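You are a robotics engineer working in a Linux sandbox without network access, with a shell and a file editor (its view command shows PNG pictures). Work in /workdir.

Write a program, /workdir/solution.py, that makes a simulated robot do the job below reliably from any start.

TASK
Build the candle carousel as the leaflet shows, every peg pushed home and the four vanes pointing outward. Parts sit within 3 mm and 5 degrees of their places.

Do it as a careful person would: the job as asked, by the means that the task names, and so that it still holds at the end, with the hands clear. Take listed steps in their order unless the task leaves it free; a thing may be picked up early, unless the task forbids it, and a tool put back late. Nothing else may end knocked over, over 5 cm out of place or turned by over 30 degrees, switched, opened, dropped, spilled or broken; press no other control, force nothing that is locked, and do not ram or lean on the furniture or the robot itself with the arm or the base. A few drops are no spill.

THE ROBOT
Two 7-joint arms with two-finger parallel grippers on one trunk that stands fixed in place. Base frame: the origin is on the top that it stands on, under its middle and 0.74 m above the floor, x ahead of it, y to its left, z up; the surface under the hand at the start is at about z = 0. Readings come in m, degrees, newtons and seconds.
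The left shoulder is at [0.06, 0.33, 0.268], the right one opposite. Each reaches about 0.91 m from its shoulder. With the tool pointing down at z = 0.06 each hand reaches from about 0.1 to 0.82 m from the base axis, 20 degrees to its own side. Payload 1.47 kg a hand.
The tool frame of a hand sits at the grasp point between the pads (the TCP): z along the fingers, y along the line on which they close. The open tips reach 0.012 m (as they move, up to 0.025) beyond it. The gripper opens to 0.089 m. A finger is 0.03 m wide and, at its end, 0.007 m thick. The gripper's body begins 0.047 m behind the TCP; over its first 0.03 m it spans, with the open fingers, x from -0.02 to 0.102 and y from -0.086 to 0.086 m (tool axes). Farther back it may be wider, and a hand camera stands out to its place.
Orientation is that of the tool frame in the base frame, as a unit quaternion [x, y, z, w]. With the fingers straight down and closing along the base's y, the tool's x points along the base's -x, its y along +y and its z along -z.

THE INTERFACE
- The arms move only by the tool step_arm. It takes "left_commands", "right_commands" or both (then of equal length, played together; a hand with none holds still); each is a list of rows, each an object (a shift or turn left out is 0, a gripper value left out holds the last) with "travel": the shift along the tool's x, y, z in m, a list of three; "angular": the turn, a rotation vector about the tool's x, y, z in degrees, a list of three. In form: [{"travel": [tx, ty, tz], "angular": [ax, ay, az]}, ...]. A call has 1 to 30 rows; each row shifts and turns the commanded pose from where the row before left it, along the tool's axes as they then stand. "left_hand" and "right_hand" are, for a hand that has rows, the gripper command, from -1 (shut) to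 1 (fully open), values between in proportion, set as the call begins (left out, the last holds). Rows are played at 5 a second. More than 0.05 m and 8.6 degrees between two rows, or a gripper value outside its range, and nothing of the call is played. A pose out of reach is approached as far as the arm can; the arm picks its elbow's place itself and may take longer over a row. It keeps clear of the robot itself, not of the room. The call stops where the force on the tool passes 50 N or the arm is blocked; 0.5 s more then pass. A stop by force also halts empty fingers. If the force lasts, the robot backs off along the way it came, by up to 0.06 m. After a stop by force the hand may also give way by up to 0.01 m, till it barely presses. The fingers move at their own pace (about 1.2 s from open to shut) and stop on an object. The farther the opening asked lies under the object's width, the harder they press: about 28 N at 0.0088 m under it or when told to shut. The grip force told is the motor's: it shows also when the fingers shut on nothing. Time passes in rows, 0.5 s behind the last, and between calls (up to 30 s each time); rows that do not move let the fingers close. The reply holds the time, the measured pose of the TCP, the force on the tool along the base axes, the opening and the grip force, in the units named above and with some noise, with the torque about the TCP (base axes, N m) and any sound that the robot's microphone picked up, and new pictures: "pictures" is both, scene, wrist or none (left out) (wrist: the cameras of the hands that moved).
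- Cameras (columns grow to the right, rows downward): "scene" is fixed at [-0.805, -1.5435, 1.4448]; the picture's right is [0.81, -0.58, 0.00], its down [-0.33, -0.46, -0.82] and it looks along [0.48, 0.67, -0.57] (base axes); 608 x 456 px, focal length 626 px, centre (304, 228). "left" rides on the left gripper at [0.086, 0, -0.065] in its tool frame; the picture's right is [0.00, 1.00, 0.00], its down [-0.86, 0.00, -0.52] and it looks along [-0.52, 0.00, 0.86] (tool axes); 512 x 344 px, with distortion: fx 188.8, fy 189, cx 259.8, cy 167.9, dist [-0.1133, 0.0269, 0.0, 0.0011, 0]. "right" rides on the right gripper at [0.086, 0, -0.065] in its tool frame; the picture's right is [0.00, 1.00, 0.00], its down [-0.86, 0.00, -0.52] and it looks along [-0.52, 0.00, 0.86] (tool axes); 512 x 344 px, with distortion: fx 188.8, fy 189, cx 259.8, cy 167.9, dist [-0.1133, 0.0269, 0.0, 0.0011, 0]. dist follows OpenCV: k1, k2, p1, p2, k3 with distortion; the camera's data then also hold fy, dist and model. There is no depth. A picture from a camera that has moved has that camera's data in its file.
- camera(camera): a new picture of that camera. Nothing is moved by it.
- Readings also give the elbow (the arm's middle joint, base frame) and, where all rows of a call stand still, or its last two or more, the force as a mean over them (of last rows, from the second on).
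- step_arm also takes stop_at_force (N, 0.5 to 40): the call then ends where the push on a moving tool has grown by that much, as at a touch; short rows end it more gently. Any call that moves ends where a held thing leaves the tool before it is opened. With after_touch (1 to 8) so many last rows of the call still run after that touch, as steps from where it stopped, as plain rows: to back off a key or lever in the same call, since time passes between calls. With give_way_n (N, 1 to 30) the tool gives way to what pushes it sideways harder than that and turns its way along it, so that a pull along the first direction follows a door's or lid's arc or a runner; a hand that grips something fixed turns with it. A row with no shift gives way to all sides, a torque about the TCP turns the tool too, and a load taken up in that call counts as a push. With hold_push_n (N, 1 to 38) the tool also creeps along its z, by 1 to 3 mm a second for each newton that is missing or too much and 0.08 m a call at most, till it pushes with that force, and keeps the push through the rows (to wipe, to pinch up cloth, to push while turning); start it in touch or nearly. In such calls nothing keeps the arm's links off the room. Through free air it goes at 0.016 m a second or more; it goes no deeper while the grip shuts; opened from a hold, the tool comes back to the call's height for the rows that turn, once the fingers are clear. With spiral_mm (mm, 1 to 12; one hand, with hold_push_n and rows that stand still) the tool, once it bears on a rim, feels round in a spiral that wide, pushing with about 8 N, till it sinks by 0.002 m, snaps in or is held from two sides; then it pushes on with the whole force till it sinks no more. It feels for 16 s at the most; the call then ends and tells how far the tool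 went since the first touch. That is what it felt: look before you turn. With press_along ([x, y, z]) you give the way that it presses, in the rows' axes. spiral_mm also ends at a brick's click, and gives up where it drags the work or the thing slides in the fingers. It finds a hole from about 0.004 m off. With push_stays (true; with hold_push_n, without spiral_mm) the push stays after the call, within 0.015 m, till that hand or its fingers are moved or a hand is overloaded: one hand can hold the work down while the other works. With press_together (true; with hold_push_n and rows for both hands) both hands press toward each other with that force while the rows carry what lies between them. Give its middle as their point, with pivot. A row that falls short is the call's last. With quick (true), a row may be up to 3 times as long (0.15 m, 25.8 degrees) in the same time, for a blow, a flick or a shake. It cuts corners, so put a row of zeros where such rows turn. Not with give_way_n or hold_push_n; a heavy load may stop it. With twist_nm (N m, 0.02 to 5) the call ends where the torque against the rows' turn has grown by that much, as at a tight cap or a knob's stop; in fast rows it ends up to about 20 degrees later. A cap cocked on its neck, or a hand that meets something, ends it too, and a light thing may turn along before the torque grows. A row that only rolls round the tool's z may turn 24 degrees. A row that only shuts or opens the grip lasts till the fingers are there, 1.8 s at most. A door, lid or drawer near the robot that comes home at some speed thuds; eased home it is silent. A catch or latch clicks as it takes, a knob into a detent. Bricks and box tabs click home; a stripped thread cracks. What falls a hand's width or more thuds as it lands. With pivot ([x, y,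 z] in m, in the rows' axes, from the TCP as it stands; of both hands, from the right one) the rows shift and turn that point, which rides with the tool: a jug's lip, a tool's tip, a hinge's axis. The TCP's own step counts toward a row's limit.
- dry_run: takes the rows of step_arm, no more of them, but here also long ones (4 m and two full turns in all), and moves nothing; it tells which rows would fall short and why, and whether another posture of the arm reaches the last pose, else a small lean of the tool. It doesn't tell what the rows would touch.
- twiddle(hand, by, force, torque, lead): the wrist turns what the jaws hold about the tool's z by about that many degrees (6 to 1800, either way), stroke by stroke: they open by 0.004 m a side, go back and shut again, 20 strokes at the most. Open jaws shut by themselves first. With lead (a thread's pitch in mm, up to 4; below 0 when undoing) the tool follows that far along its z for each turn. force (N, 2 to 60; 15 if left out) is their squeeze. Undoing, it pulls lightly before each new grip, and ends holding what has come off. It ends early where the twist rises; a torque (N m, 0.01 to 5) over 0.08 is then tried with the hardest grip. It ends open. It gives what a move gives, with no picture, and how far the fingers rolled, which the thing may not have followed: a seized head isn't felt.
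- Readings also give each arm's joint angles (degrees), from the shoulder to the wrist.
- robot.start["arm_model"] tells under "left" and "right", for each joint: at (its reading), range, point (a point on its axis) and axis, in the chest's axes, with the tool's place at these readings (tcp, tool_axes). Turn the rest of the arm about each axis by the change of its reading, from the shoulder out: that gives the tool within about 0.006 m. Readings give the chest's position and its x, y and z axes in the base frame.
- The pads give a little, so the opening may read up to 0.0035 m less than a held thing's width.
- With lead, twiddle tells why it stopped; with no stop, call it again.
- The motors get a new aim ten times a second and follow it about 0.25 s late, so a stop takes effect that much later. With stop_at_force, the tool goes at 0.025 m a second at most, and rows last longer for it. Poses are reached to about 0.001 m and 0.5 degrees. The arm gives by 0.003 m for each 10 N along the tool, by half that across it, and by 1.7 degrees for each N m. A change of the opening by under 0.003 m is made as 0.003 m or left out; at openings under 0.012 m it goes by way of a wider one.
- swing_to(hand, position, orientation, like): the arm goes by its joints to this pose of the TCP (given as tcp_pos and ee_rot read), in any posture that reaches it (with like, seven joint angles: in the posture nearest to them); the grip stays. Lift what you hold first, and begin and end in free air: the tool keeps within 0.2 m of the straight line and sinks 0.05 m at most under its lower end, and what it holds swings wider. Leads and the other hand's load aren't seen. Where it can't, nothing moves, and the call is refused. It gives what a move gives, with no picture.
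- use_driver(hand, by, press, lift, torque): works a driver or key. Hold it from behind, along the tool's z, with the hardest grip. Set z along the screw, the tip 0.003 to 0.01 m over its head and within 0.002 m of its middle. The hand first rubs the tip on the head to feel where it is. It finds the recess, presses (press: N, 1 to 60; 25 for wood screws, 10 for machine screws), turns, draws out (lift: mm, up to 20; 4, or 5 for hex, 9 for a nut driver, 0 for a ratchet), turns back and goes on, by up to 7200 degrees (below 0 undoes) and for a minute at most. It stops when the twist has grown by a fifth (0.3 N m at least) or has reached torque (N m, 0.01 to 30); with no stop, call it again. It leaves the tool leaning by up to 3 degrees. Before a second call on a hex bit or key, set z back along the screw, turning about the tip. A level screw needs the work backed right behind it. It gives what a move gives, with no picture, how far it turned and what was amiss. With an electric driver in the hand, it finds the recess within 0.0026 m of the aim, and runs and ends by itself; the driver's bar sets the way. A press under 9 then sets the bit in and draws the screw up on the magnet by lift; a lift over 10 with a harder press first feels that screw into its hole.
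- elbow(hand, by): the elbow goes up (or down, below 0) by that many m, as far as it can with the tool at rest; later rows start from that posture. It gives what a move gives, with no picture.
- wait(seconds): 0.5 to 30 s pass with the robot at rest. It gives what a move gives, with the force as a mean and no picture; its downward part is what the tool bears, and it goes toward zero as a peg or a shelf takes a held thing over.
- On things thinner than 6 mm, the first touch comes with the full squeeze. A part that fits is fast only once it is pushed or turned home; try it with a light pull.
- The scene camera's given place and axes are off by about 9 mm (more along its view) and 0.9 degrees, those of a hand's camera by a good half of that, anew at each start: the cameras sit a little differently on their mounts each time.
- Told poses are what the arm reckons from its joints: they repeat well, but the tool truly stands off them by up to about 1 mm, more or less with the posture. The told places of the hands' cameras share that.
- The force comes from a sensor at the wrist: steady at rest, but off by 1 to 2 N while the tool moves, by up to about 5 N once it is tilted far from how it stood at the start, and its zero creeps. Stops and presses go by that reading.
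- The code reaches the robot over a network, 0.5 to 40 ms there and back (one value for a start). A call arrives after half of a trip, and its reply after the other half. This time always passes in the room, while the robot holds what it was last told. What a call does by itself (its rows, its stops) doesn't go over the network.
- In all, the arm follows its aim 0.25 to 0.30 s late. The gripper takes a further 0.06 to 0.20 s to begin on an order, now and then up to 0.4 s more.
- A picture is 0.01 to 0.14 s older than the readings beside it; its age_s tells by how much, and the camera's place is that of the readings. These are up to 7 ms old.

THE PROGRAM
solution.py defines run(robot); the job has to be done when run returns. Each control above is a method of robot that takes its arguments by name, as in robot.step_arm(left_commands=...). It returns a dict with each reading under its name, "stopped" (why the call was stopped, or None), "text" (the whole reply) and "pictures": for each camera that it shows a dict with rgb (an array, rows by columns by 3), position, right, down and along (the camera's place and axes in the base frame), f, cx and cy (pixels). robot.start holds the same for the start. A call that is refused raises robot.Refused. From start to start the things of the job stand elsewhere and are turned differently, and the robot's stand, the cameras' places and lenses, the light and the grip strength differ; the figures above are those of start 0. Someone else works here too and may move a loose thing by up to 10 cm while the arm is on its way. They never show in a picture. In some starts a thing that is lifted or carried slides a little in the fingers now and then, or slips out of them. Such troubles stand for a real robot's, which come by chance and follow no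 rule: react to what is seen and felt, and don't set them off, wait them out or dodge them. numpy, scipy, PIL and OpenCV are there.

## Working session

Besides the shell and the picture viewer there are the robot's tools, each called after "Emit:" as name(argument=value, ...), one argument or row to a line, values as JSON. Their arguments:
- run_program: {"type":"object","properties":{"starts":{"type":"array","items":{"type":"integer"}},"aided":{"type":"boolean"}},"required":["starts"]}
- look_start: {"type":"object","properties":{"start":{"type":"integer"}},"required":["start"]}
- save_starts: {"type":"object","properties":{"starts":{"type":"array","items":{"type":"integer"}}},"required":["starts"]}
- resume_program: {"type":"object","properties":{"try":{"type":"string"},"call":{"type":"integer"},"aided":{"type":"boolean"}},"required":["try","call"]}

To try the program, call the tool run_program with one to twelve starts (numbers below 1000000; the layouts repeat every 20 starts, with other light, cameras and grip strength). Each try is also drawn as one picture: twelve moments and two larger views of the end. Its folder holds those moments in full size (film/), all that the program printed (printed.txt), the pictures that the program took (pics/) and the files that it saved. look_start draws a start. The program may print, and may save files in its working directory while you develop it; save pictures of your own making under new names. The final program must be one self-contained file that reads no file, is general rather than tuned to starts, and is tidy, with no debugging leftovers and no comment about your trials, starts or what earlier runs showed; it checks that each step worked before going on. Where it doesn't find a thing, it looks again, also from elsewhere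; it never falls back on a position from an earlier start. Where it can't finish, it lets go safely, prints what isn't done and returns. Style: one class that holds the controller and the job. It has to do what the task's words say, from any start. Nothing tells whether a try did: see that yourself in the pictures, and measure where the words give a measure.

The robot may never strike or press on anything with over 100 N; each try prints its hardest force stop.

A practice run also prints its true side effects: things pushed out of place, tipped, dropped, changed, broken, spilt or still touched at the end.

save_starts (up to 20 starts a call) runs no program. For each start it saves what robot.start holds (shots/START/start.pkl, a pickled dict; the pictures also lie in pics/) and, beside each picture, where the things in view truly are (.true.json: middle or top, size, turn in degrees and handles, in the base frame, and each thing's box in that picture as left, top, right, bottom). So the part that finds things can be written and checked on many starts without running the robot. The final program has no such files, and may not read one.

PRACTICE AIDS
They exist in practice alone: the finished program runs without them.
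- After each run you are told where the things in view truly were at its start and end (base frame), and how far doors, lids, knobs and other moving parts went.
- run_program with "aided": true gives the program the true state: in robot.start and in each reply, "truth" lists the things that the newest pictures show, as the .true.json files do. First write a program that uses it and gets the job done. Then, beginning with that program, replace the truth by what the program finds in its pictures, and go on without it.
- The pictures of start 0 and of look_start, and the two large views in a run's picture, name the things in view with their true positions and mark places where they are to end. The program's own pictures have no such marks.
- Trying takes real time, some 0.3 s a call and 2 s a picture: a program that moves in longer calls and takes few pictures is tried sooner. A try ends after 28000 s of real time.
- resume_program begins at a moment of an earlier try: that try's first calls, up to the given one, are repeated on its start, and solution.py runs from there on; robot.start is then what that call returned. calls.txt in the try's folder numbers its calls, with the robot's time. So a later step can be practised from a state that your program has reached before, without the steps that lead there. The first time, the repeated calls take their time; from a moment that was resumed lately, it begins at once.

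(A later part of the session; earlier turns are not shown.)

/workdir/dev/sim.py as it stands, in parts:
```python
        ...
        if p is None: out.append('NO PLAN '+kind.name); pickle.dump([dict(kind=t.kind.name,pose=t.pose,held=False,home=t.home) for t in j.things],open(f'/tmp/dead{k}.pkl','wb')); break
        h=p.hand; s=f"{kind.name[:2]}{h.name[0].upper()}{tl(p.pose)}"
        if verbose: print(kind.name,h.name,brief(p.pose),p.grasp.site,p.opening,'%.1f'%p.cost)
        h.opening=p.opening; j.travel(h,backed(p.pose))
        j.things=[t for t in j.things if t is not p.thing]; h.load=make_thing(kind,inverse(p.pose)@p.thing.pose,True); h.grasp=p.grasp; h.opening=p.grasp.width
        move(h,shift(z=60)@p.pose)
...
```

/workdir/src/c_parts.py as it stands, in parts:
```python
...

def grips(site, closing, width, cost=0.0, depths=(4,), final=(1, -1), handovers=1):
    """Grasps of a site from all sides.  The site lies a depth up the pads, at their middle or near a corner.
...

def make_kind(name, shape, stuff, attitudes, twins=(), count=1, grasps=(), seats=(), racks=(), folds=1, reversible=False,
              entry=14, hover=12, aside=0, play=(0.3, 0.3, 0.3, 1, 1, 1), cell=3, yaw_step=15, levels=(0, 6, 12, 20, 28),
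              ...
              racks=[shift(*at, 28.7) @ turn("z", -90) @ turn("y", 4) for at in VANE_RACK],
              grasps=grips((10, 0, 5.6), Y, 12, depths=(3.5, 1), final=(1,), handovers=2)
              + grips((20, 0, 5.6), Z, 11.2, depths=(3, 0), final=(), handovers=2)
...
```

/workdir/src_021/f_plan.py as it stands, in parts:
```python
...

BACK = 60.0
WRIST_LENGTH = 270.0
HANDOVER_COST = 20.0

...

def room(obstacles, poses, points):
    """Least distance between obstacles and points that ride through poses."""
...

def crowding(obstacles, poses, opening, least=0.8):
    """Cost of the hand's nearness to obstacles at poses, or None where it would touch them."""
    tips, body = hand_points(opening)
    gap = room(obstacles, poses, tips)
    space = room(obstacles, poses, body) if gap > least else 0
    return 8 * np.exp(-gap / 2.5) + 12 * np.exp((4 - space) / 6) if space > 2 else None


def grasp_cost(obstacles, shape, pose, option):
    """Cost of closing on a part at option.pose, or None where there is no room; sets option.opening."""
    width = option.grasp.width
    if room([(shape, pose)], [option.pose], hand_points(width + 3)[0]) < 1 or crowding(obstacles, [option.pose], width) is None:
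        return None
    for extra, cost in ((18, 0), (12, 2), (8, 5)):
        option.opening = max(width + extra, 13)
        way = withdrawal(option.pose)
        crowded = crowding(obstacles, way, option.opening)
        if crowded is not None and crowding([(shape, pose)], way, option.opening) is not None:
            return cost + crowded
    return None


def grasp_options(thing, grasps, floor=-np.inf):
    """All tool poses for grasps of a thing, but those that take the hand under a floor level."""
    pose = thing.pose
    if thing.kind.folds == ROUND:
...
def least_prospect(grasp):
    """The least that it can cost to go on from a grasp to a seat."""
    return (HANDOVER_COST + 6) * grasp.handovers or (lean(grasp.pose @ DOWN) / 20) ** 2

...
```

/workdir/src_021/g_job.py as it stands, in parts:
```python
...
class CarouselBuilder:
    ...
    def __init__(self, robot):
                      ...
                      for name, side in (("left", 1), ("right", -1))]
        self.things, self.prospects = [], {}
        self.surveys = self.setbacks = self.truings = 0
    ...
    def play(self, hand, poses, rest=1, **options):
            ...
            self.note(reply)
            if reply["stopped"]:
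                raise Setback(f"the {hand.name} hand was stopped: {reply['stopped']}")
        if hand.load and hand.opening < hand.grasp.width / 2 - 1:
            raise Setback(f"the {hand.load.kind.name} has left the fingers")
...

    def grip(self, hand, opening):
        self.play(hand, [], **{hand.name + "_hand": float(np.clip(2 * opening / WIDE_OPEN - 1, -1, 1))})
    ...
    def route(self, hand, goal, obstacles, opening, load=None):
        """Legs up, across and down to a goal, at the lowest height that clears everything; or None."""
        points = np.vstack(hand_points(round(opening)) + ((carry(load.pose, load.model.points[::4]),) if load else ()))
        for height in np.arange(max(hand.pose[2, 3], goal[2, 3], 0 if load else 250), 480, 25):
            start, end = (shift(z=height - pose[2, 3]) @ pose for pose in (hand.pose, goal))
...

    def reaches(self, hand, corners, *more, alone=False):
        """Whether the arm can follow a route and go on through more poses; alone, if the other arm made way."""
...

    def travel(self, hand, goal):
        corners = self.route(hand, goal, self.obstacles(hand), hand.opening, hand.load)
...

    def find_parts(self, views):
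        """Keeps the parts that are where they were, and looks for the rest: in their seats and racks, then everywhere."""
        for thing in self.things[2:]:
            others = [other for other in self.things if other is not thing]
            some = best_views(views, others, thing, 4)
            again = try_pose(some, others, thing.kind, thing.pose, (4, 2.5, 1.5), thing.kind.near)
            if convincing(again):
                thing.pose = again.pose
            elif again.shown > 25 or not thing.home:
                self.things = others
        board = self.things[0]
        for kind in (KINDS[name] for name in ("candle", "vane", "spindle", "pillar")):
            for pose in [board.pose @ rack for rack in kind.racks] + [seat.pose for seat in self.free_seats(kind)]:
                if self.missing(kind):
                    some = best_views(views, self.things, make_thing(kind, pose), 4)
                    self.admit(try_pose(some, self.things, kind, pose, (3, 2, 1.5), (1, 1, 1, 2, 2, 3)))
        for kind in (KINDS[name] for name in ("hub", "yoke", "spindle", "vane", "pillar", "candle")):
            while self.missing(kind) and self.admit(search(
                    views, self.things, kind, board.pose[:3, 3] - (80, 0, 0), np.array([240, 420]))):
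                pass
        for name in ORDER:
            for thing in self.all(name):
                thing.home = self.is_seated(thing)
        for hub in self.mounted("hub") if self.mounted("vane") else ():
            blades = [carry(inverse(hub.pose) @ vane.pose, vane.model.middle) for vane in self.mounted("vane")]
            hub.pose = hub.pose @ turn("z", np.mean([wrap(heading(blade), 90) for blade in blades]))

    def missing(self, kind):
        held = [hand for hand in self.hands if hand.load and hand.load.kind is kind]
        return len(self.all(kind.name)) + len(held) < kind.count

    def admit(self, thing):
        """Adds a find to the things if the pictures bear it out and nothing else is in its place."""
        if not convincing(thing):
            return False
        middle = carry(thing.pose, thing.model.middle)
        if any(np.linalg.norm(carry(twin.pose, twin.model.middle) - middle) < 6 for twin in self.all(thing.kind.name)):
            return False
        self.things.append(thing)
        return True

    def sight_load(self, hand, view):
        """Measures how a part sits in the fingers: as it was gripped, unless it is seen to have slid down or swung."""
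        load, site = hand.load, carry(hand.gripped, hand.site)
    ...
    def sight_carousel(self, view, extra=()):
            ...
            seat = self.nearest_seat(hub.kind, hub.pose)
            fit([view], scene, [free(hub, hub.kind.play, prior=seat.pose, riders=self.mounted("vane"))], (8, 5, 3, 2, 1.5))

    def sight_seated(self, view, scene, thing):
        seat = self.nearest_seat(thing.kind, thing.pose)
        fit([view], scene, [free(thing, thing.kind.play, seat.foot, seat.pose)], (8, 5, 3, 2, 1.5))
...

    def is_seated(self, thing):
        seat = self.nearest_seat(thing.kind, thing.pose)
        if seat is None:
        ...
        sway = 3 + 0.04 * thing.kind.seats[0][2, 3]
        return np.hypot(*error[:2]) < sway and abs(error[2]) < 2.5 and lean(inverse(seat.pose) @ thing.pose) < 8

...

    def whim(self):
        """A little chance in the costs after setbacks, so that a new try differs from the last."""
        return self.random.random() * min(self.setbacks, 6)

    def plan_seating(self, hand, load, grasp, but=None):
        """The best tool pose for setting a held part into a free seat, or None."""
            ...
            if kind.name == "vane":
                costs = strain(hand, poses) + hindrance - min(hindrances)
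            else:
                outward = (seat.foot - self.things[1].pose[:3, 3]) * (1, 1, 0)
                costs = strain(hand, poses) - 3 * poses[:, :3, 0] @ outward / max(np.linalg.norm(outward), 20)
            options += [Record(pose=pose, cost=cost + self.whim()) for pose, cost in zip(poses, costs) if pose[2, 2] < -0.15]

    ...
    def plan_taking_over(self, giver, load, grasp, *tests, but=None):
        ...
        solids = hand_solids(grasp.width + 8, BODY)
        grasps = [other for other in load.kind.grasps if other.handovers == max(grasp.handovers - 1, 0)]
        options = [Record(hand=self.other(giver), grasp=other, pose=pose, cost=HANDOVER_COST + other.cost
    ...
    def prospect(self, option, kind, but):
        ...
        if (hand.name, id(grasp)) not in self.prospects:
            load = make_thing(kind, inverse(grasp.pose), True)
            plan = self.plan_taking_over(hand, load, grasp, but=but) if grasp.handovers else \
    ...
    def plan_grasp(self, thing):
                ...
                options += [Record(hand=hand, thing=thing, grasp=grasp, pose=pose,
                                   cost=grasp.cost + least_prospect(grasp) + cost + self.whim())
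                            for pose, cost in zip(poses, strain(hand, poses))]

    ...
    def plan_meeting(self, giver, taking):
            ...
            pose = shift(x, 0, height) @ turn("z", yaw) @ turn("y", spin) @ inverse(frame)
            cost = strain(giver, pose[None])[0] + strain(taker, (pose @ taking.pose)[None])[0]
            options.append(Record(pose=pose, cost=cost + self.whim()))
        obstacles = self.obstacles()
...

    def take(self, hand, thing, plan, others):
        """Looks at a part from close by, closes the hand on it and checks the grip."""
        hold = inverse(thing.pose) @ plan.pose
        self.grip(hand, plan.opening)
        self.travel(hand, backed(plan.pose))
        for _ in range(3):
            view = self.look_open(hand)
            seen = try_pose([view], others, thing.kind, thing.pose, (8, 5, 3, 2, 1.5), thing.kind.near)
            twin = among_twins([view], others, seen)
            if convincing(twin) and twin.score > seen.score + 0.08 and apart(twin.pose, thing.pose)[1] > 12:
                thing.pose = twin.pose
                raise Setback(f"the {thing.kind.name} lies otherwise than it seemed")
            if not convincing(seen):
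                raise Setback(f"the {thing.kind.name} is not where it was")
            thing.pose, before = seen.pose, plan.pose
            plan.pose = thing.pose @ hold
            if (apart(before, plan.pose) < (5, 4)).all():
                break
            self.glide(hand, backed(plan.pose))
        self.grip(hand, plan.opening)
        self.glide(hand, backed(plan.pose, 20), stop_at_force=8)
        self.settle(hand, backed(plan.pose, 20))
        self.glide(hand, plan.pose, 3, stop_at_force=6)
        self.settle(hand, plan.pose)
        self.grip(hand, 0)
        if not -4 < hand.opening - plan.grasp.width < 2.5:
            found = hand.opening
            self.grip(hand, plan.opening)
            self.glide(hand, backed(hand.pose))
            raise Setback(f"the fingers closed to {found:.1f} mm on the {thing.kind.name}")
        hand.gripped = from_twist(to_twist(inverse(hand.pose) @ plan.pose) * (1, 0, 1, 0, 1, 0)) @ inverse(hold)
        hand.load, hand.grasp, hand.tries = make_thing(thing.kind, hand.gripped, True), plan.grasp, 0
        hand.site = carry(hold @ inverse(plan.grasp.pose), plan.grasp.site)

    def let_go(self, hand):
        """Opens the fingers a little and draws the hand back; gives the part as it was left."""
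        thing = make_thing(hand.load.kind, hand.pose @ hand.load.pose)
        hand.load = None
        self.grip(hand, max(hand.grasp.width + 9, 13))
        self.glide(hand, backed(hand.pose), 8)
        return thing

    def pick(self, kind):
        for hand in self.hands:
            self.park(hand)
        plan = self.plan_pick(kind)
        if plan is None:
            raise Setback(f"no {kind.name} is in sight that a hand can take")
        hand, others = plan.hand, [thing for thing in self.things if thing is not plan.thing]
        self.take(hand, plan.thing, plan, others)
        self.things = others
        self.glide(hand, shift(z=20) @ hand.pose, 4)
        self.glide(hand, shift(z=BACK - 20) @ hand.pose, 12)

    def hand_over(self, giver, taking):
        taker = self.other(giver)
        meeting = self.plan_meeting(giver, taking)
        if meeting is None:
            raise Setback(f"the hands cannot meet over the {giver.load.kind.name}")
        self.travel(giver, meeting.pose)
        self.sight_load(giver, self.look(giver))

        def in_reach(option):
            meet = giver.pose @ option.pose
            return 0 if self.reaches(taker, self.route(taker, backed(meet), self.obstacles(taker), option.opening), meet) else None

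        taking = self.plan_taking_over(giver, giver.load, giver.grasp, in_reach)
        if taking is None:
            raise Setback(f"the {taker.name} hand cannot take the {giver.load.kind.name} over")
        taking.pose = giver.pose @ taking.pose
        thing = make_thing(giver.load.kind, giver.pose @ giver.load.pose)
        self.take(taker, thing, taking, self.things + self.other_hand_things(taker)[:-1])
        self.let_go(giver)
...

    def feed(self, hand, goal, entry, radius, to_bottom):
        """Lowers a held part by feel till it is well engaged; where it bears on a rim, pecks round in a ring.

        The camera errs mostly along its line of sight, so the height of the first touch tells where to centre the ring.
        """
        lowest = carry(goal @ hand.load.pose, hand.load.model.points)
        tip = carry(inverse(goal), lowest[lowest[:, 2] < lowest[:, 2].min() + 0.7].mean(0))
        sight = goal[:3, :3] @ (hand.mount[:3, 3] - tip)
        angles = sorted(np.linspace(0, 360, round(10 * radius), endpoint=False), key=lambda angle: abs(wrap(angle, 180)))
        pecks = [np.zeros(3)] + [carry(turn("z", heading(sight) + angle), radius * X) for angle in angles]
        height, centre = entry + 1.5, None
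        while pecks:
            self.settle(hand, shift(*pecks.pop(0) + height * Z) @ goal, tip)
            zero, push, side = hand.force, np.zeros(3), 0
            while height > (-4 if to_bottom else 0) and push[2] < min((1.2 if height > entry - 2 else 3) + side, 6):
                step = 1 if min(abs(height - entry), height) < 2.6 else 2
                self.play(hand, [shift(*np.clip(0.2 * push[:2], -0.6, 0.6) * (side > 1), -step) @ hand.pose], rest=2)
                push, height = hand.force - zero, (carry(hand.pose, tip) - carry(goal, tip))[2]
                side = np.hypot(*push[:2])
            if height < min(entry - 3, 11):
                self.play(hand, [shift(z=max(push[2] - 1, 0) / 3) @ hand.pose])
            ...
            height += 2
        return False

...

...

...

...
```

View /workdir/pics/a.png

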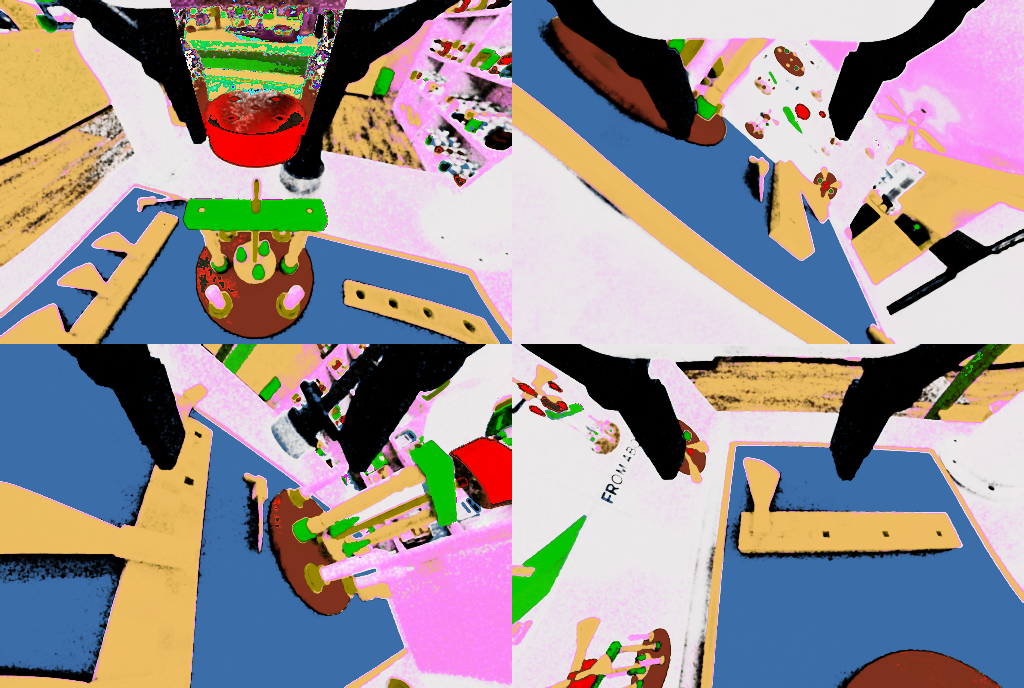

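```bash
cd /workdir/dev && cat > e2.py <<'E'
from ed import *
sub(G,"self.things, self.prospects = [], {}","self.things, self.mishaps, self.prospects = [], [], {}")
sub(G,'''            if reply["stopped"]:
                raise Setback(f"the {hand.name} hand was stopped: {reply['stopped']}")
''','''            if "left the tool" in (reply["stopped"] or ""):
                hand.load = None
            if reply["stopped"] or "leant on" in reply["text"]:
                self.mishaps.append((hand, hand.pose))
                raise Setback(f"the {hand.name} arm: {reply['stopped'] or 'it brushed against something'}")
''')
between(G,"    def reaches(self","    def travel(",'''    def can_follow(self, hand, poses, alone=False):
        """Whether the arm can go through poses; alone, if the other arm made way."""
        text = self.robot.dry_run(**{hand.name + "_commands": self.rows(hand, poses)})["text"]
        return "every row is in reach" in text or alone and "the other arm" in text

    def reaches(self, hand, corners, *more, alone=False):
        """Whether the arm can follow a route and go on through more poses."""
        return corners is not None and self.can_follow(
            hand, [corners[0], *sweep(hand, *corners[:2], 200, 35), corners[2], *more], alone)

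    def come_out(self, hand):
        """Takes a low hand to where it can rise straight up, which it cannot close to its own shoulder."""
        steps = itertools.product((0, 40, 80), (0, 40, -40, 80, -80), (0, 40, 80))
        for step in sorted(steps, key=np.linalg.norm):
            out = shift(*step) @ hand.pose
            top = shift(z=max(300 - out[2, 3], 0)) @ out
            way = line(hand.pose, out, 10, 10) + line(out, top, 15, 10)
            if (not any(step) or room(self.obstacles(hand), way, bulk(hand.opening, hand.load)) > 4) \\
                    and self.can_follow(hand, [out, top]):
                return any(step) and self.glide(hand, out, 12)
        return None

''')
sub(G,'''        points = np.vstack(hand_points(round(opening)) + ((carry(load.pose, load.model.points[::4]),) if load else ()))
''','''        points = bulk(opening, load)
''')
sub(G,'''        points = np.vstack(hand_points(hand.grasp.width + 9) + (carry(load.pose, load.model.points[::4]),))
''','''        points = bulk(hand.grasp.width + 9, load)
''')
sub(P,'''def room(obstacles''','''def bulk(opening, load=None):
    """Test points on a hand and on what it holds."""
    return np.vstack(hand_points(round(opening)) + ((carry(load.pose, load.model.points[::4]),) if load else ()))


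def room(obstacles''')
between(G,"    def find_parts(self","    def missing(",'''    def find_parts(self, views):
        """Keeps the parts that are where they were, and looks for the rest: in racks and seats, then everywhere."""
        board, doubtful = self.things[0], []
        for thing in self.things[2:]:
            others = [other for other in self.things if other is not thing]
            some = best_views(views, others, thing, 4)
            again = try_pose(some, others, thing.kind, thing.pose, (4, 2.5, 1.5), thing.kind.near)
            if thing.kind.name == "hub" and not self.mounted("vane"):
                again = among_twins(some, others, again)
            if convincing(again):
                thing.pose = again.pose
            else:
                self.things = others
                doubtful += [thing] * (again.shown < 25 or again.score > 0.3 and again.colour > 0.55)
        for kind in (KINDS[name] for name in ORDER):
            if kind.name == "vane":
                self.find_rotor(views)
            for rack in kind.racks:
                self.look_into(views, kind, board.pose @ rack, (board.pose @ rack)[:3, 3], (3, 2, 1.5))
            for seat in self.free_seats(kind):
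                self.look_into(views, kind, seat.pose, seat.foot, (8, 5, 3, 2, 1.5))
            self.things += [thing for thing in doubtful if thing.kind is kind and self.is_new(thing)][:self.missing(kind)]
            for thing in self.all(kind.name):
                thing.home = self.is_seated(thing)
        for kind in (KINDS[name] for name in ("hub", "yoke", "spindle", "vane", "pillar", "candle")):
            while self.missing(kind) and self.admit(search(
                    views, self.things, kind, board.pose[:3, 3] - (80, 0, 0), np.array([240, 420]))):
                self.things[-1].home = self.is_seated(self.things[-1])

    def look_into(self, views, kind, pose, foot, reaches):
        """Looks for a missing part in a rack or seat."""
        if self.missing(kind):
            some = best_views(views, self.things, make_thing(kind, pose), 4)
            self.admit(try_pose(some, self.things, kind, pose, reaches, np.maximum(kind.play, (1, 1, 0.7, 3, 3, 3)), foot))

    def find_rotor(self, views):
        """Makes the mounted hub's turn agree with its vanes, and looks all round it if it seems to have none."""
        kind = KINDS["vane"]
        for hub in self.mounted("hub"):
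            if all(apart(vane.pose, hub.pose)[0] > 45 for vane in self.all("vane")) and self.missing(kind):
                poses = [hub.pose @ spin @ kind.seats[0] for spin in turns("z", *range(0, 360, 6))]
                pose = max(poses, key=lambda pose: weigh(views, self.things, make_thing(kind, pose)))
                self.look_into(views, kind, pose, pose[:3, 3], (8, 5, 3, 2, 1.5))
            blades = [complex(*carry(inverse(hub.pose) @ vane.pose, vane.model.middle)[:2])
                      for vane in self.all("vane") if apart(vane.pose, hub.pose)[0] < 45]
            hub.pose = hub.pose @ turn("z", np.angle(sum(blade ** 4 for blade in blades), True) / 4)

''')
between(G,"    def missing(","    def sight_load(",'''    def missing(self, kind):
        held = [hand for hand in self.hands if hand.load and hand.load.kind is kind]
        return max(kind.count - len(self.all(kind.name)) - len(held), 0)

    def is_new(self, thing):
        middle = carry(thing.pose, thing.model.middle)
        return all(np.linalg.norm(carry(twin.pose, twin.model.middle) - middle) > 10 for twin in self.all(thing.kind.name))

    def admit(self, thing):
        """Adds a find to the things if the pictures bear it out, it is not known yet and it rests on something."""
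        if convincing(thing) and self.is_new(thing) and room(self.obstacles(), [thing.pose], thing.model.points) < 3:
            self.things.append(thing)
            return True
        return False

''')
sub(G,'''riders=self.mounted("vane"))], (8, 5, 3, 2, 1.5))
''','''riders=self.mounted("vane"))], (8, 5, 3, 2, 1.5))
            if hub.shown > 60 and hub.score < 0.3:
                raise Setback("the hub is not where it was")
''')
sub(G,'''    def is_seated(self, thing):
''','''    def is_seated(self, thing, proud=2.5):
        """Whether a part is in a seat, standing proud by no more than so much."""
''')
sub(G,"< sway and abs(error[2]) < 2.5 and","< sway and -2.5 < error[2] < proud and")
sub(G,'''    def plan_seating(''','''    def toil(self, hand, poses):
        """The cost of tool poses: their strain, their likeness to those that went wrong before, and some chance."""
        misses = [np.linalg.norm((poses - pose) * (150, 150, 150, 0.5), axis=(1, 2))
                  for other, pose in self.mishaps if other is hand]
        return strain(hand, poses) + sum(40 * np.exp(-miss / 50) for miss in misses) + self.whim(len(poses))

    def plan_seating(''')
sub(G,'''    def whim(self):
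        """A little chance in the costs after setbacks, so that a new try differs from the last."""
        return self.random.random() * min(self.setbacks, 6)''','''    def whim(self, count=None):
        """A little chance in the costs after setbacks, so that a new try differs from the last."""
        return self.random.random(count) * min(self.setbacks, 5)''')
sub(G,"costs = strain(hand, poses) + hindrance","costs = self.toil(hand, poses) + hindrance")
sub(G,"costs = strain(hand, poses) - 3 *","costs = self.toil(hand, poses) - 3 *")
sub(G,"[Record(pose=pose, cost=cost + self.whim()) for pose, cost in zip(poses, costs)","[Record(pose=pose, cost=cost) for pose, cost in zip(poses, costs)")
sub(G,'''cost=grasp.cost + least_prospect(grasp) + cost + self.whim())
                            for pose, cost in zip(poses, strain(hand, poses))]''','''cost=grasp.cost + least_prospect(grasp) + cost)
                            for pose, cost in zip(poses, self.toil(hand, poses))]''')
sub(G,'''            cost = strain(giver, pose[None])[0] + strain(taker, (pose @ taking.pose)[None])[0]
            options.append(Record(pose=pose, cost=cost + self.whim()))''','''            cost = self.toil(giver, pose[None]) + self.toil(taker, (pose @ taking.pose)[None])
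            options.append(Record(pose=pose, cost=cost[0]))''')
sub(G,'''            cost = strain(hand, pose[None])[0] + (x / 80)''','''            cost = self.toil(hand, pose[None])[0] + (x / 80)''')
sub(G,'''            options.append(Record(pose=pose, cost=cost + self.whim()))''','''            options.append(Record(pose=pose, cost=cost))''')
between(G,"    def take(self","    def let_go(",'''    def take(self, hand, thing, plan, others):
        """Looks at a part from close by, closes the hand on it and checks the grip."""
        name, hold = thing.kind.name, inverse(thing.pose) @ plan.pose
        site = carry(hold @ inverse(plan.grasp.pose), plan.grasp.site)
        self.grip(hand, plan.opening)
        self.travel(hand, backed(plan.pose))
        for _ in range(3):
            view = self.look_open(hand)
            seen = try_pose([view], others, thing.kind, thing.pose, (8, 5, 3, 2, 1.5), thing.kind.near,
                            carry(thing.pose, site))
            twin = seen if thing.home else among_twins([view], others, seen)
            if convincing(twin) and twin.score > seen.score + 0.08 and apart(twin.pose, thing.pose)[1] > 12:
                thing.pose = twin.pose
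                raise Setback(f"the {name} lies otherwise than it seemed")
            if not convincing(seen):
                self.things = [other for other in self.things if other is not thing]
                self.mishaps.append((hand, plan.pose))
                raise Setback(f"the {name} is not where it was")
            thing.pose, before = seen.pose, plan.pose
            plan.pose = thing.pose @ hold
            if (apart(before, plan.pose) < (5, 4)).all():
                break
            self.glide(hand, backed(plan.pose))
        self.grip(hand, plan.opening)
        self.glide(hand, backed(plan.pose, 20), stop_at_force=8)
        self.settle(hand, backed(plan.pose, 20))
        try:
            self.glide(hand, plan.pose, 3, stop_at_force=6)
            self.settle(hand, plan.pose)
        except Setback:
            if apart(hand.pose, plan.pose)[0] > 4:
                raise
            self.play(hand, [backed(hand.pose, 1.2)])
        self.grip(hand, 0)
        if not -4 < hand.opening - plan.grasp.width < 2.5:
            found = hand.opening
            self.mishaps.append((hand, plan.pose))
            self.grip(hand, plan.opening)
            self.glide(hand, backed(hand.pose))
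            raise Setback(f"the fingers closed to {found:.1f} mm on the {name}")
        slip = from_twist(to_twist(inverse(hand.pose) @ plan.pose) * (1, 0, 1, 0, 1, 0))
        hand.gripped, hand.site = slip @ plan.grasp.righting @ inverse(hold), site
        hand.load, hand.grasp, hand.tries = make_thing(thing.kind, hand.gripped, True), plan.grasp, 0

''')
between(G,"    def pick(self","    def hand_over(",'''    def pick(self, kind):
        """Lifts a part, and puts it back if it does not sit in the fingers as meant.

        A vane that stands proud in the hub is pushed home instead, for it would take the rotor along.
        """
        for hand in self.hands:
            self.park(hand)
        plan = self.plan_pick(kind)
        if plan is None:
            raise Setback(f"no {kind.name} is in sight that a hand can take")
        hand, others = plan.hand, [thing for thing in self.things if thing is not plan.thing]
        self.take(hand, plan.thing, plan, others)
        self.things, start = others, hand.pose
        if kind.name == "vane" and self.is_seated(plan.thing, kind.entry - 1):
            target = self.nearest_seat(kind, plan.thing.pose).pose
            self.press(hand, shift(z=(target - plan.thing.pose)[2, 3] - 3) @ start, 1)
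            return self.leave(hand, target)
        self.glide(hand, shift(z=20) @ start, 4)
        self.glide(hand, shift(z=BACK) @ start, 12)
        try:
            self.sight_load(hand, self.look(hand))
        except Setback:
            self.mishaps.append((hand, start))
            if hand.load:
                self.press(hand, start, 3)
                self.let_go(hand)
            raise
        return self.come_out(hand)

''')
sub(G,'''    def grip(self''','''    def press(self, hand, goal, pitch):
        """Moves toward a pose till something resists."""
        with contextlib.suppress(Setback):
            self.glide(hand, goal, pitch, stop_at_force=4)

    def grip(self''')
between(G,"    def feed(self","    def seat(",'''    def feed(self, hand, goal, entry, radius, to_bottom):
        """Lowers a held part by feel till it is well engaged; where it bears on a rim, pecks round for the hole.

        The camera errs mostly along its line of sight.  So the pecks reach farther that way,
        and the height of the first touch tells where to centre them.
        """
        lowest = carry(goal @ hand.load.pose, hand.load.model.points)
        tip = carry(inverse(goal), lowest[lowest[:, 2] < lowest[:, 2].min() + 0.7].mean(0))
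        sight = goal[:3, :3] @ (hand.mount[:3, 3] - tip)
        angles = sorted(np.linspace(0, 360, round(10 * radius), endpoint=False), key=lambda angle: abs(wrap(angle, 180)))
        ring = [(angle, radius) for angle in angles] + [(0, side * (radius + 0.6 * k)) for k in (1, 2, 3) for side in (1, -1)]
        pecks = [np.zeros(3)] + [carry(turn("z", heading(sight) + angle), length * X) for angle, length in ring if radius]

        def sink(floor):
            zero, push, side = hand.force, np.zeros(3), 0
            while True:
                height = (carry(hand.pose, tip) - carry(goal, tip))[2]
                if height < floor or push[2] > min((1.2 if height > entry - 2 else 3) + side, 6):
                    return height, push[2], side
                step = 1 if min(abs(height - entry - 1), height) < 3 else 2
                self.play(hand, [shift(*np.clip(0.2 * push[:2], -0.6, 0.6) * (side > 1), -step) @ hand.pose], rest=2)
                push = hand.force - zero
                side = np.hypot(*push[:2])

        self.glide(hand, shift(z=entry + 5.5) @ goal, 10, rest=2)
        height, push, _ = sink(entry + 2.2)
        height, centre = height + 2 * (push > 1), None
        while pecks:
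            self.settle(hand, shift(*pecks.pop(0) + height * Z) @ goal, tip)
            height, push, side = sink(-4 if to_bottom else 0)
            if height < min(entry - 3, 11):
                self.play(hand, [shift(z=max(push - 1, 0) / 3) @ hand.pose])
                return push > 2 or not to_bottom
            if centre is None and abs(height - entry) < 4 and side < 1:
                centre = (height - entry + 0.2) * sight * (1, 1, 0) / max(sight[2], 60)
                pecks = [centre + peck for peck in [np.zeros(3)] + pecks if np.linalg.norm(centre + peck) > 0.3]
            self.play(hand, [shift(z=2 + push / 3) @ hand.pose])
            height += 2
        return False

''')
sub(G,'''            raise Setback(f"the {kind.name} does not go into its seat")
        thing = self.let_go(hand)
''','''            raise Setback(f"the {kind.name} does not go into its seat")
        self.leave(hand, target)

    def leave(self, hand, target):
        """Lets go of a part in its seat and checks that it is home."""
        kind, thing = hand.load.kind, self.let_go(hand)
''')
sub(G,'''lowers it in by feel and checks that it is home."""''','''lowers it in by feel and leaves it there."""''')
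sub(G,'''        self.travel(hand, shift(z=BACK) @ plan.pose)
        with contextlib.suppress(Setback):
            self.glide(hand, plan.pose, 5, stop_at_force=4)
            self.feed(hand, shift(z=-16) @ plan.pose, 8, 0, True)
''','''        self.travel(hand, shift(z=2 * BACK) @ plan.pose)
        self.press(hand, shift(z=-22) @ plan.pose, 2)
''')
sub(G,"self.route(hand, shift(z=BACK) @ option.pose, obstacles, hand.opening, load)","self.route(hand, shift(z=2 * BACK) @ option.pose, obstacles, hand.opening, load)")
sub(G,"room(obstacles, [option.pose, shift(z=BACK) @ option.pose], points)","room(obstacles, line(shift(z=2 * BACK) @ option.pose, option.pose, 30, 1), points)")
sub(G," for angle, length in ring if radius]"," for angle, length in ring]")
sub(G,'''            if hand.pose[2, 3] < 260:
''','''            if hand.pose[2, 3] < 260:
                self.come_out(hand)
''')
sub(G,'''        hub.home = False
        plan = self.plan_grasp(hub)
        hub.home = True
''','''        hub.home = False
        plan = self.plan_grasp(hub)
        hub.home = True
''')
# rolled grasps, tight margins
between(C,"def grips(","def make_kind(",'''def grips(site, closing, width, cost=0.0, depths=(4,), final=(1, -1), handovers=1, skews=(0,)):
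    """Grasps of a site from all sides.  The site lies a depth up the pads, at their middle or near a corner.

    A grasp from above with the hand one of the final ways round can set the part into its seat;
    the other grasps are some handovers away from that.  Fingers that come askew right the part as they close.
    """
    closing, found = np.asarray(closing, float), []
    first = unit(np.cross(closing, np.cross(X if abs(closing[2]) > 0.99 else -Z, closing)))
    places = [(depth, 0) for depth in depths] + [(depths[-1], -10), (depths[-1], 10)]
    for angle, flip, (rank, (depth, aside)), skew in itertools.product(range(0, 360, 15), (1, -1), enumerate(places), skews):
        frame, back = shift(*site), shift(-aside, 0, depth - finger_reach(width))
        along = carry(turn(closing, angle), first)
        frame[:3, :3] = np.c_[np.cross(flip * closing, along), flip * closing, along]
        found.append(Record(pose=frame @ turn("x", skew) @ back, hold=frame @ back, width=width, site=np.array(site),
                            cost=cost + 1.5 * min(rank, 2) + 0.7 * abs(skew),
                            handovers=0 if flip in final and along[2] < -0.2 else handovers))
    return found


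''')
sub(C,"depths=(3.5, 1), final=(1,), handovers=2)","depths=(3.5, 1), final=(1,), handovers=2, skews=(0, -14, 14))")
sub(G,"slip @ plan.grasp.righting @ inverse(hold), site","slip @ inverse(plan.grasp.hold) @ plan.grasp.pose @ inverse(hold), site")
sub(G,"make_thing(kind, inverse(grasp.pose), True)","make_thing(kind, inverse(grasp.hold), True)")
sub(P,"lean(grasp.pose @ DOWN)","lean(grasp.hold @ DOWN)")
sub(G,"if other.handovers == max(grasp.handovers - 1, 0)]","if other.handovers == max(grasp.handovers - 1, 0) and not other.skew]")
sub(C,"hold=frame @ back, width","hold=frame @ back, skew=skew, width")
between(P,"def crowding(","def grasp_options(",'''def crowding(obstacles, poses, opening, least=0.8):
    """Cost of the hand's nearness to obstacles at poses, or None where the fingers have less than the least room."""
    tips, body = hand_points(opening)
    gap = room(obstacles, poses, tips)
    space = room(obstacles, poses, body) if gap > least else 0
    return 12 * np.exp(-gap / 2.2) + 12 * np.exp((4 - space) / 6) if space > 2 else None


def grasp_cost(obstacles, shape, pose, option):
    """Cost of closing on a part at option.pose, or None where there is no room; sets option.opening."""
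    width, costs = option.grasp.width + abs(option.grasp.skew) // 6, {}
    if room([(shape, pose)], [option.pose], hand_points(width + 3)[0]) < 0.5 \\
            or crowding(obstacles, [option.pose], width, GRAZE) is None:
        return None
    way = withdrawal(option.pose)
    for extra, cost in ((18, 0), (12, 2), (8, 5)):
        opening = max(width + extra, 13)
        if cost < min(costs.values(), default=np.inf) and crowding([(shape, pose)], way, opening) is not None:
            crowded = crowding(obstacles, way, opening, GRAZE)
            costs.update({} if crowded is None else {opening: cost + crowded})
    option.opening = min(costs, key=costs.get, default=None)
    return costs.get(option.opening)


''')
sub(P,"BACK = 60.0\n","BACK = 60.0\nGRAZE = -0.7\n")
E
python3 e2.py && cat > e3.py <<'E'
from ed import *
sub('dev/sim.py',"make_thing(kind,inverse(p.pose)@p.thing.pose,True)","make_thing(kind,inverse(p.grasp.hold)@p.grasp.pose@inverse(p.pose)@p.thing.pose,True)")
sub('dev/sim.py',"{tl(p.pose)}\"","{tl(p.pose)}{'s'*bool(p.grasp.skew)}\"")
E
python3 e3.py; (timeout 560 python3 s4.py 021_start202 021_start211 021_start218 021_start219 021_start200 021_start201 021_start206 021_start209 021_start212 021_start214 | tr '\n' ';' ; timeout 300 python3 sim.py -vanes | cut -c1-200)
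```

```text
2 15;11 15;18 15;19 15;0 15;1 15;6 15;9 15;12 14;14 15;0 vaR3/0:8 vaR3/0:10 vaR3/0:9 vaR46[x70]>H17/0:49 cpu 3
1 vaR3/0:8 vaR3/0:12 vaR3/0:10 RuntimeError('the left hand has no free way') cpu 12
2 vaR18/15:15 vaR3/0:14 vaR3/0:10 vaL12s/0:37 cpu 3
3 vaR3/0:8 vaR3/0:13 vaR3/0:10 vaL15/0:24 cpu 3
4 vaR27[x20]>H11[x70]>H12/0:66 vaR3/0:13 vaR2/0:9 vaR41[x70]>H19/0:47 cpu 8
5 vaR3/0:8 vaR3/0:11 vaR2/0:9 vaR45[x0]>H24/0:44 cpu 5
6 vaR3/0:8 vaR3/0:15 vaR31/30:25 vaR3/0:21 cpu 4
7 vaR3/0:12 vaR3/0:8 vaR13/0:12 vaR3/0:8 cpu 3
8 vaR3/0:8 vaR3/0:10 vaR3/0:10 vaR25/15:28 cpu 3
9 vaR4/0:13 vaR3/0:16 vaR31/0:23 vaR3/0:21 cpu 4
10 vaR3/0:8 vaR3/0:14 vaR13/0:13 vaR3/0:23 cpu 3
11 vaR4/0:11 vaL16[x20]>H10[x70]>H11/0:57 vaR3/0:8 vaR3/0:9 cpu 7
12 vaR26[x20]>H11[x70]>H12/0:65 vaR3/0:8 vaR3/0:8 NO PLAN vane cpu 5
13 vaR6/0:11 vaR3/0:10 vaR20/15:18 vaR3/0:14 cpu 3
14 vaR42[x70]>H19/0:45 vaR3/0:13 vaR3/0:10 vaL11s/0:21 cpu 4
15 vaR3/0:8 vaR2/0:11 vaR2/0:10 vaR31/30:37 cpu 3
17 vaR3/0:22 vaR3/0:12 vaR44[x70]>H24/0:47 vaR11s/0:21 cpu 5
18 vaR3/0:12 vaR3/0:11 vaR3/0:10 vaR46[x70]>H18/0:48 cpu 3
19 vaR18/15:11 vaR3/0:9 vaR3/0:9 vaR19[x0]>H28/15:39 cpu 7
```

```bash
cd /workdir && ls && wc -l src/*.py dev/*.py && cat build.py
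```

```text
build.py
dev
pics
runs
shots
solution.py
src
src_021
start0
tab.py
   100 src/a_head.py
   181 src/b_model.py
   198 src/c_parts.py
   236 src/d_see.py
   140 src/e_find.py
   124 src/f_plan.py
   782 src/g_job.py
    47 dev/ba.py
    32 dev/c1.py
    30 dev/c2.py
    14 dev/c3.py
    10 dev/c4.py
     5 dev/c5.py
    48 dev/e1.py
   348 dev/e2.py
     3 dev/e3.py
    23 dev/e4.py
    22 dev/e5.py
    22 dev/e6.py
    35 dev/e7.py
    27 dev/e8.py
    15 dev/e9.py
     6 dev/ed.py
    28 dev/geo.py
   118 dev/hook.py
    96 dev/kit.py
    15 dev/l1.py
     8 dev/l2.py
    88 dev/lab.py
   115 dev/m1.py
    11 dev/m2.py
    26 dev/m3.py
    69 dev/m4.py
    25 dev/m7.py
    24 dev/m8.py
    22 dev/m9.py
    26 dev/p1.py
    19 dev/p2.py
    15 dev/p3.py
    14 dev/p4.py
    10 dev/p5.py
    48 dev/p6.py
    22 dev/q1.py
    10 dev/q2.py
    11 dev/q3.py
    15 dev/q4.py
    16 dev/q5.py
    20 dev/q6.py
    77 dev/refine.py
    23 dev/s1.py
    15 dev/s2.py
    30 dev/s3.py
     8 dev/s4.py
    43 dev/shapes.py
    15 dev/show.py
    40 dev/sim.py
    12 dev/t1.py
     6 dev/t2.py
     7 dev/t3.py
    22 dev/t4.py
    13 dev/t5.py
     8 dev/t6.py
     6 dev/t7.py
    13 dev/v.py
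    12 dev/x1.py
    18 dev/x2.py
    13 dev/x3.py
  3700 total
import glob,sys
s=''.join(open(f).read() for f in sorted(glob.glob('/workdir/src/[a-g]_*.py')))
if len(sys.argv)>1:
    s+=f"\n\nHOOK={sys.argv[1]!r}\nexec(compile(open('/workdir/dev/hook.py').read(),'hook.py','exec'))\n"
open('/workdir/solution.py','w').write(s); compile(s,'solution.py','exec'); print(len(s.split('\n')),'lines')
```

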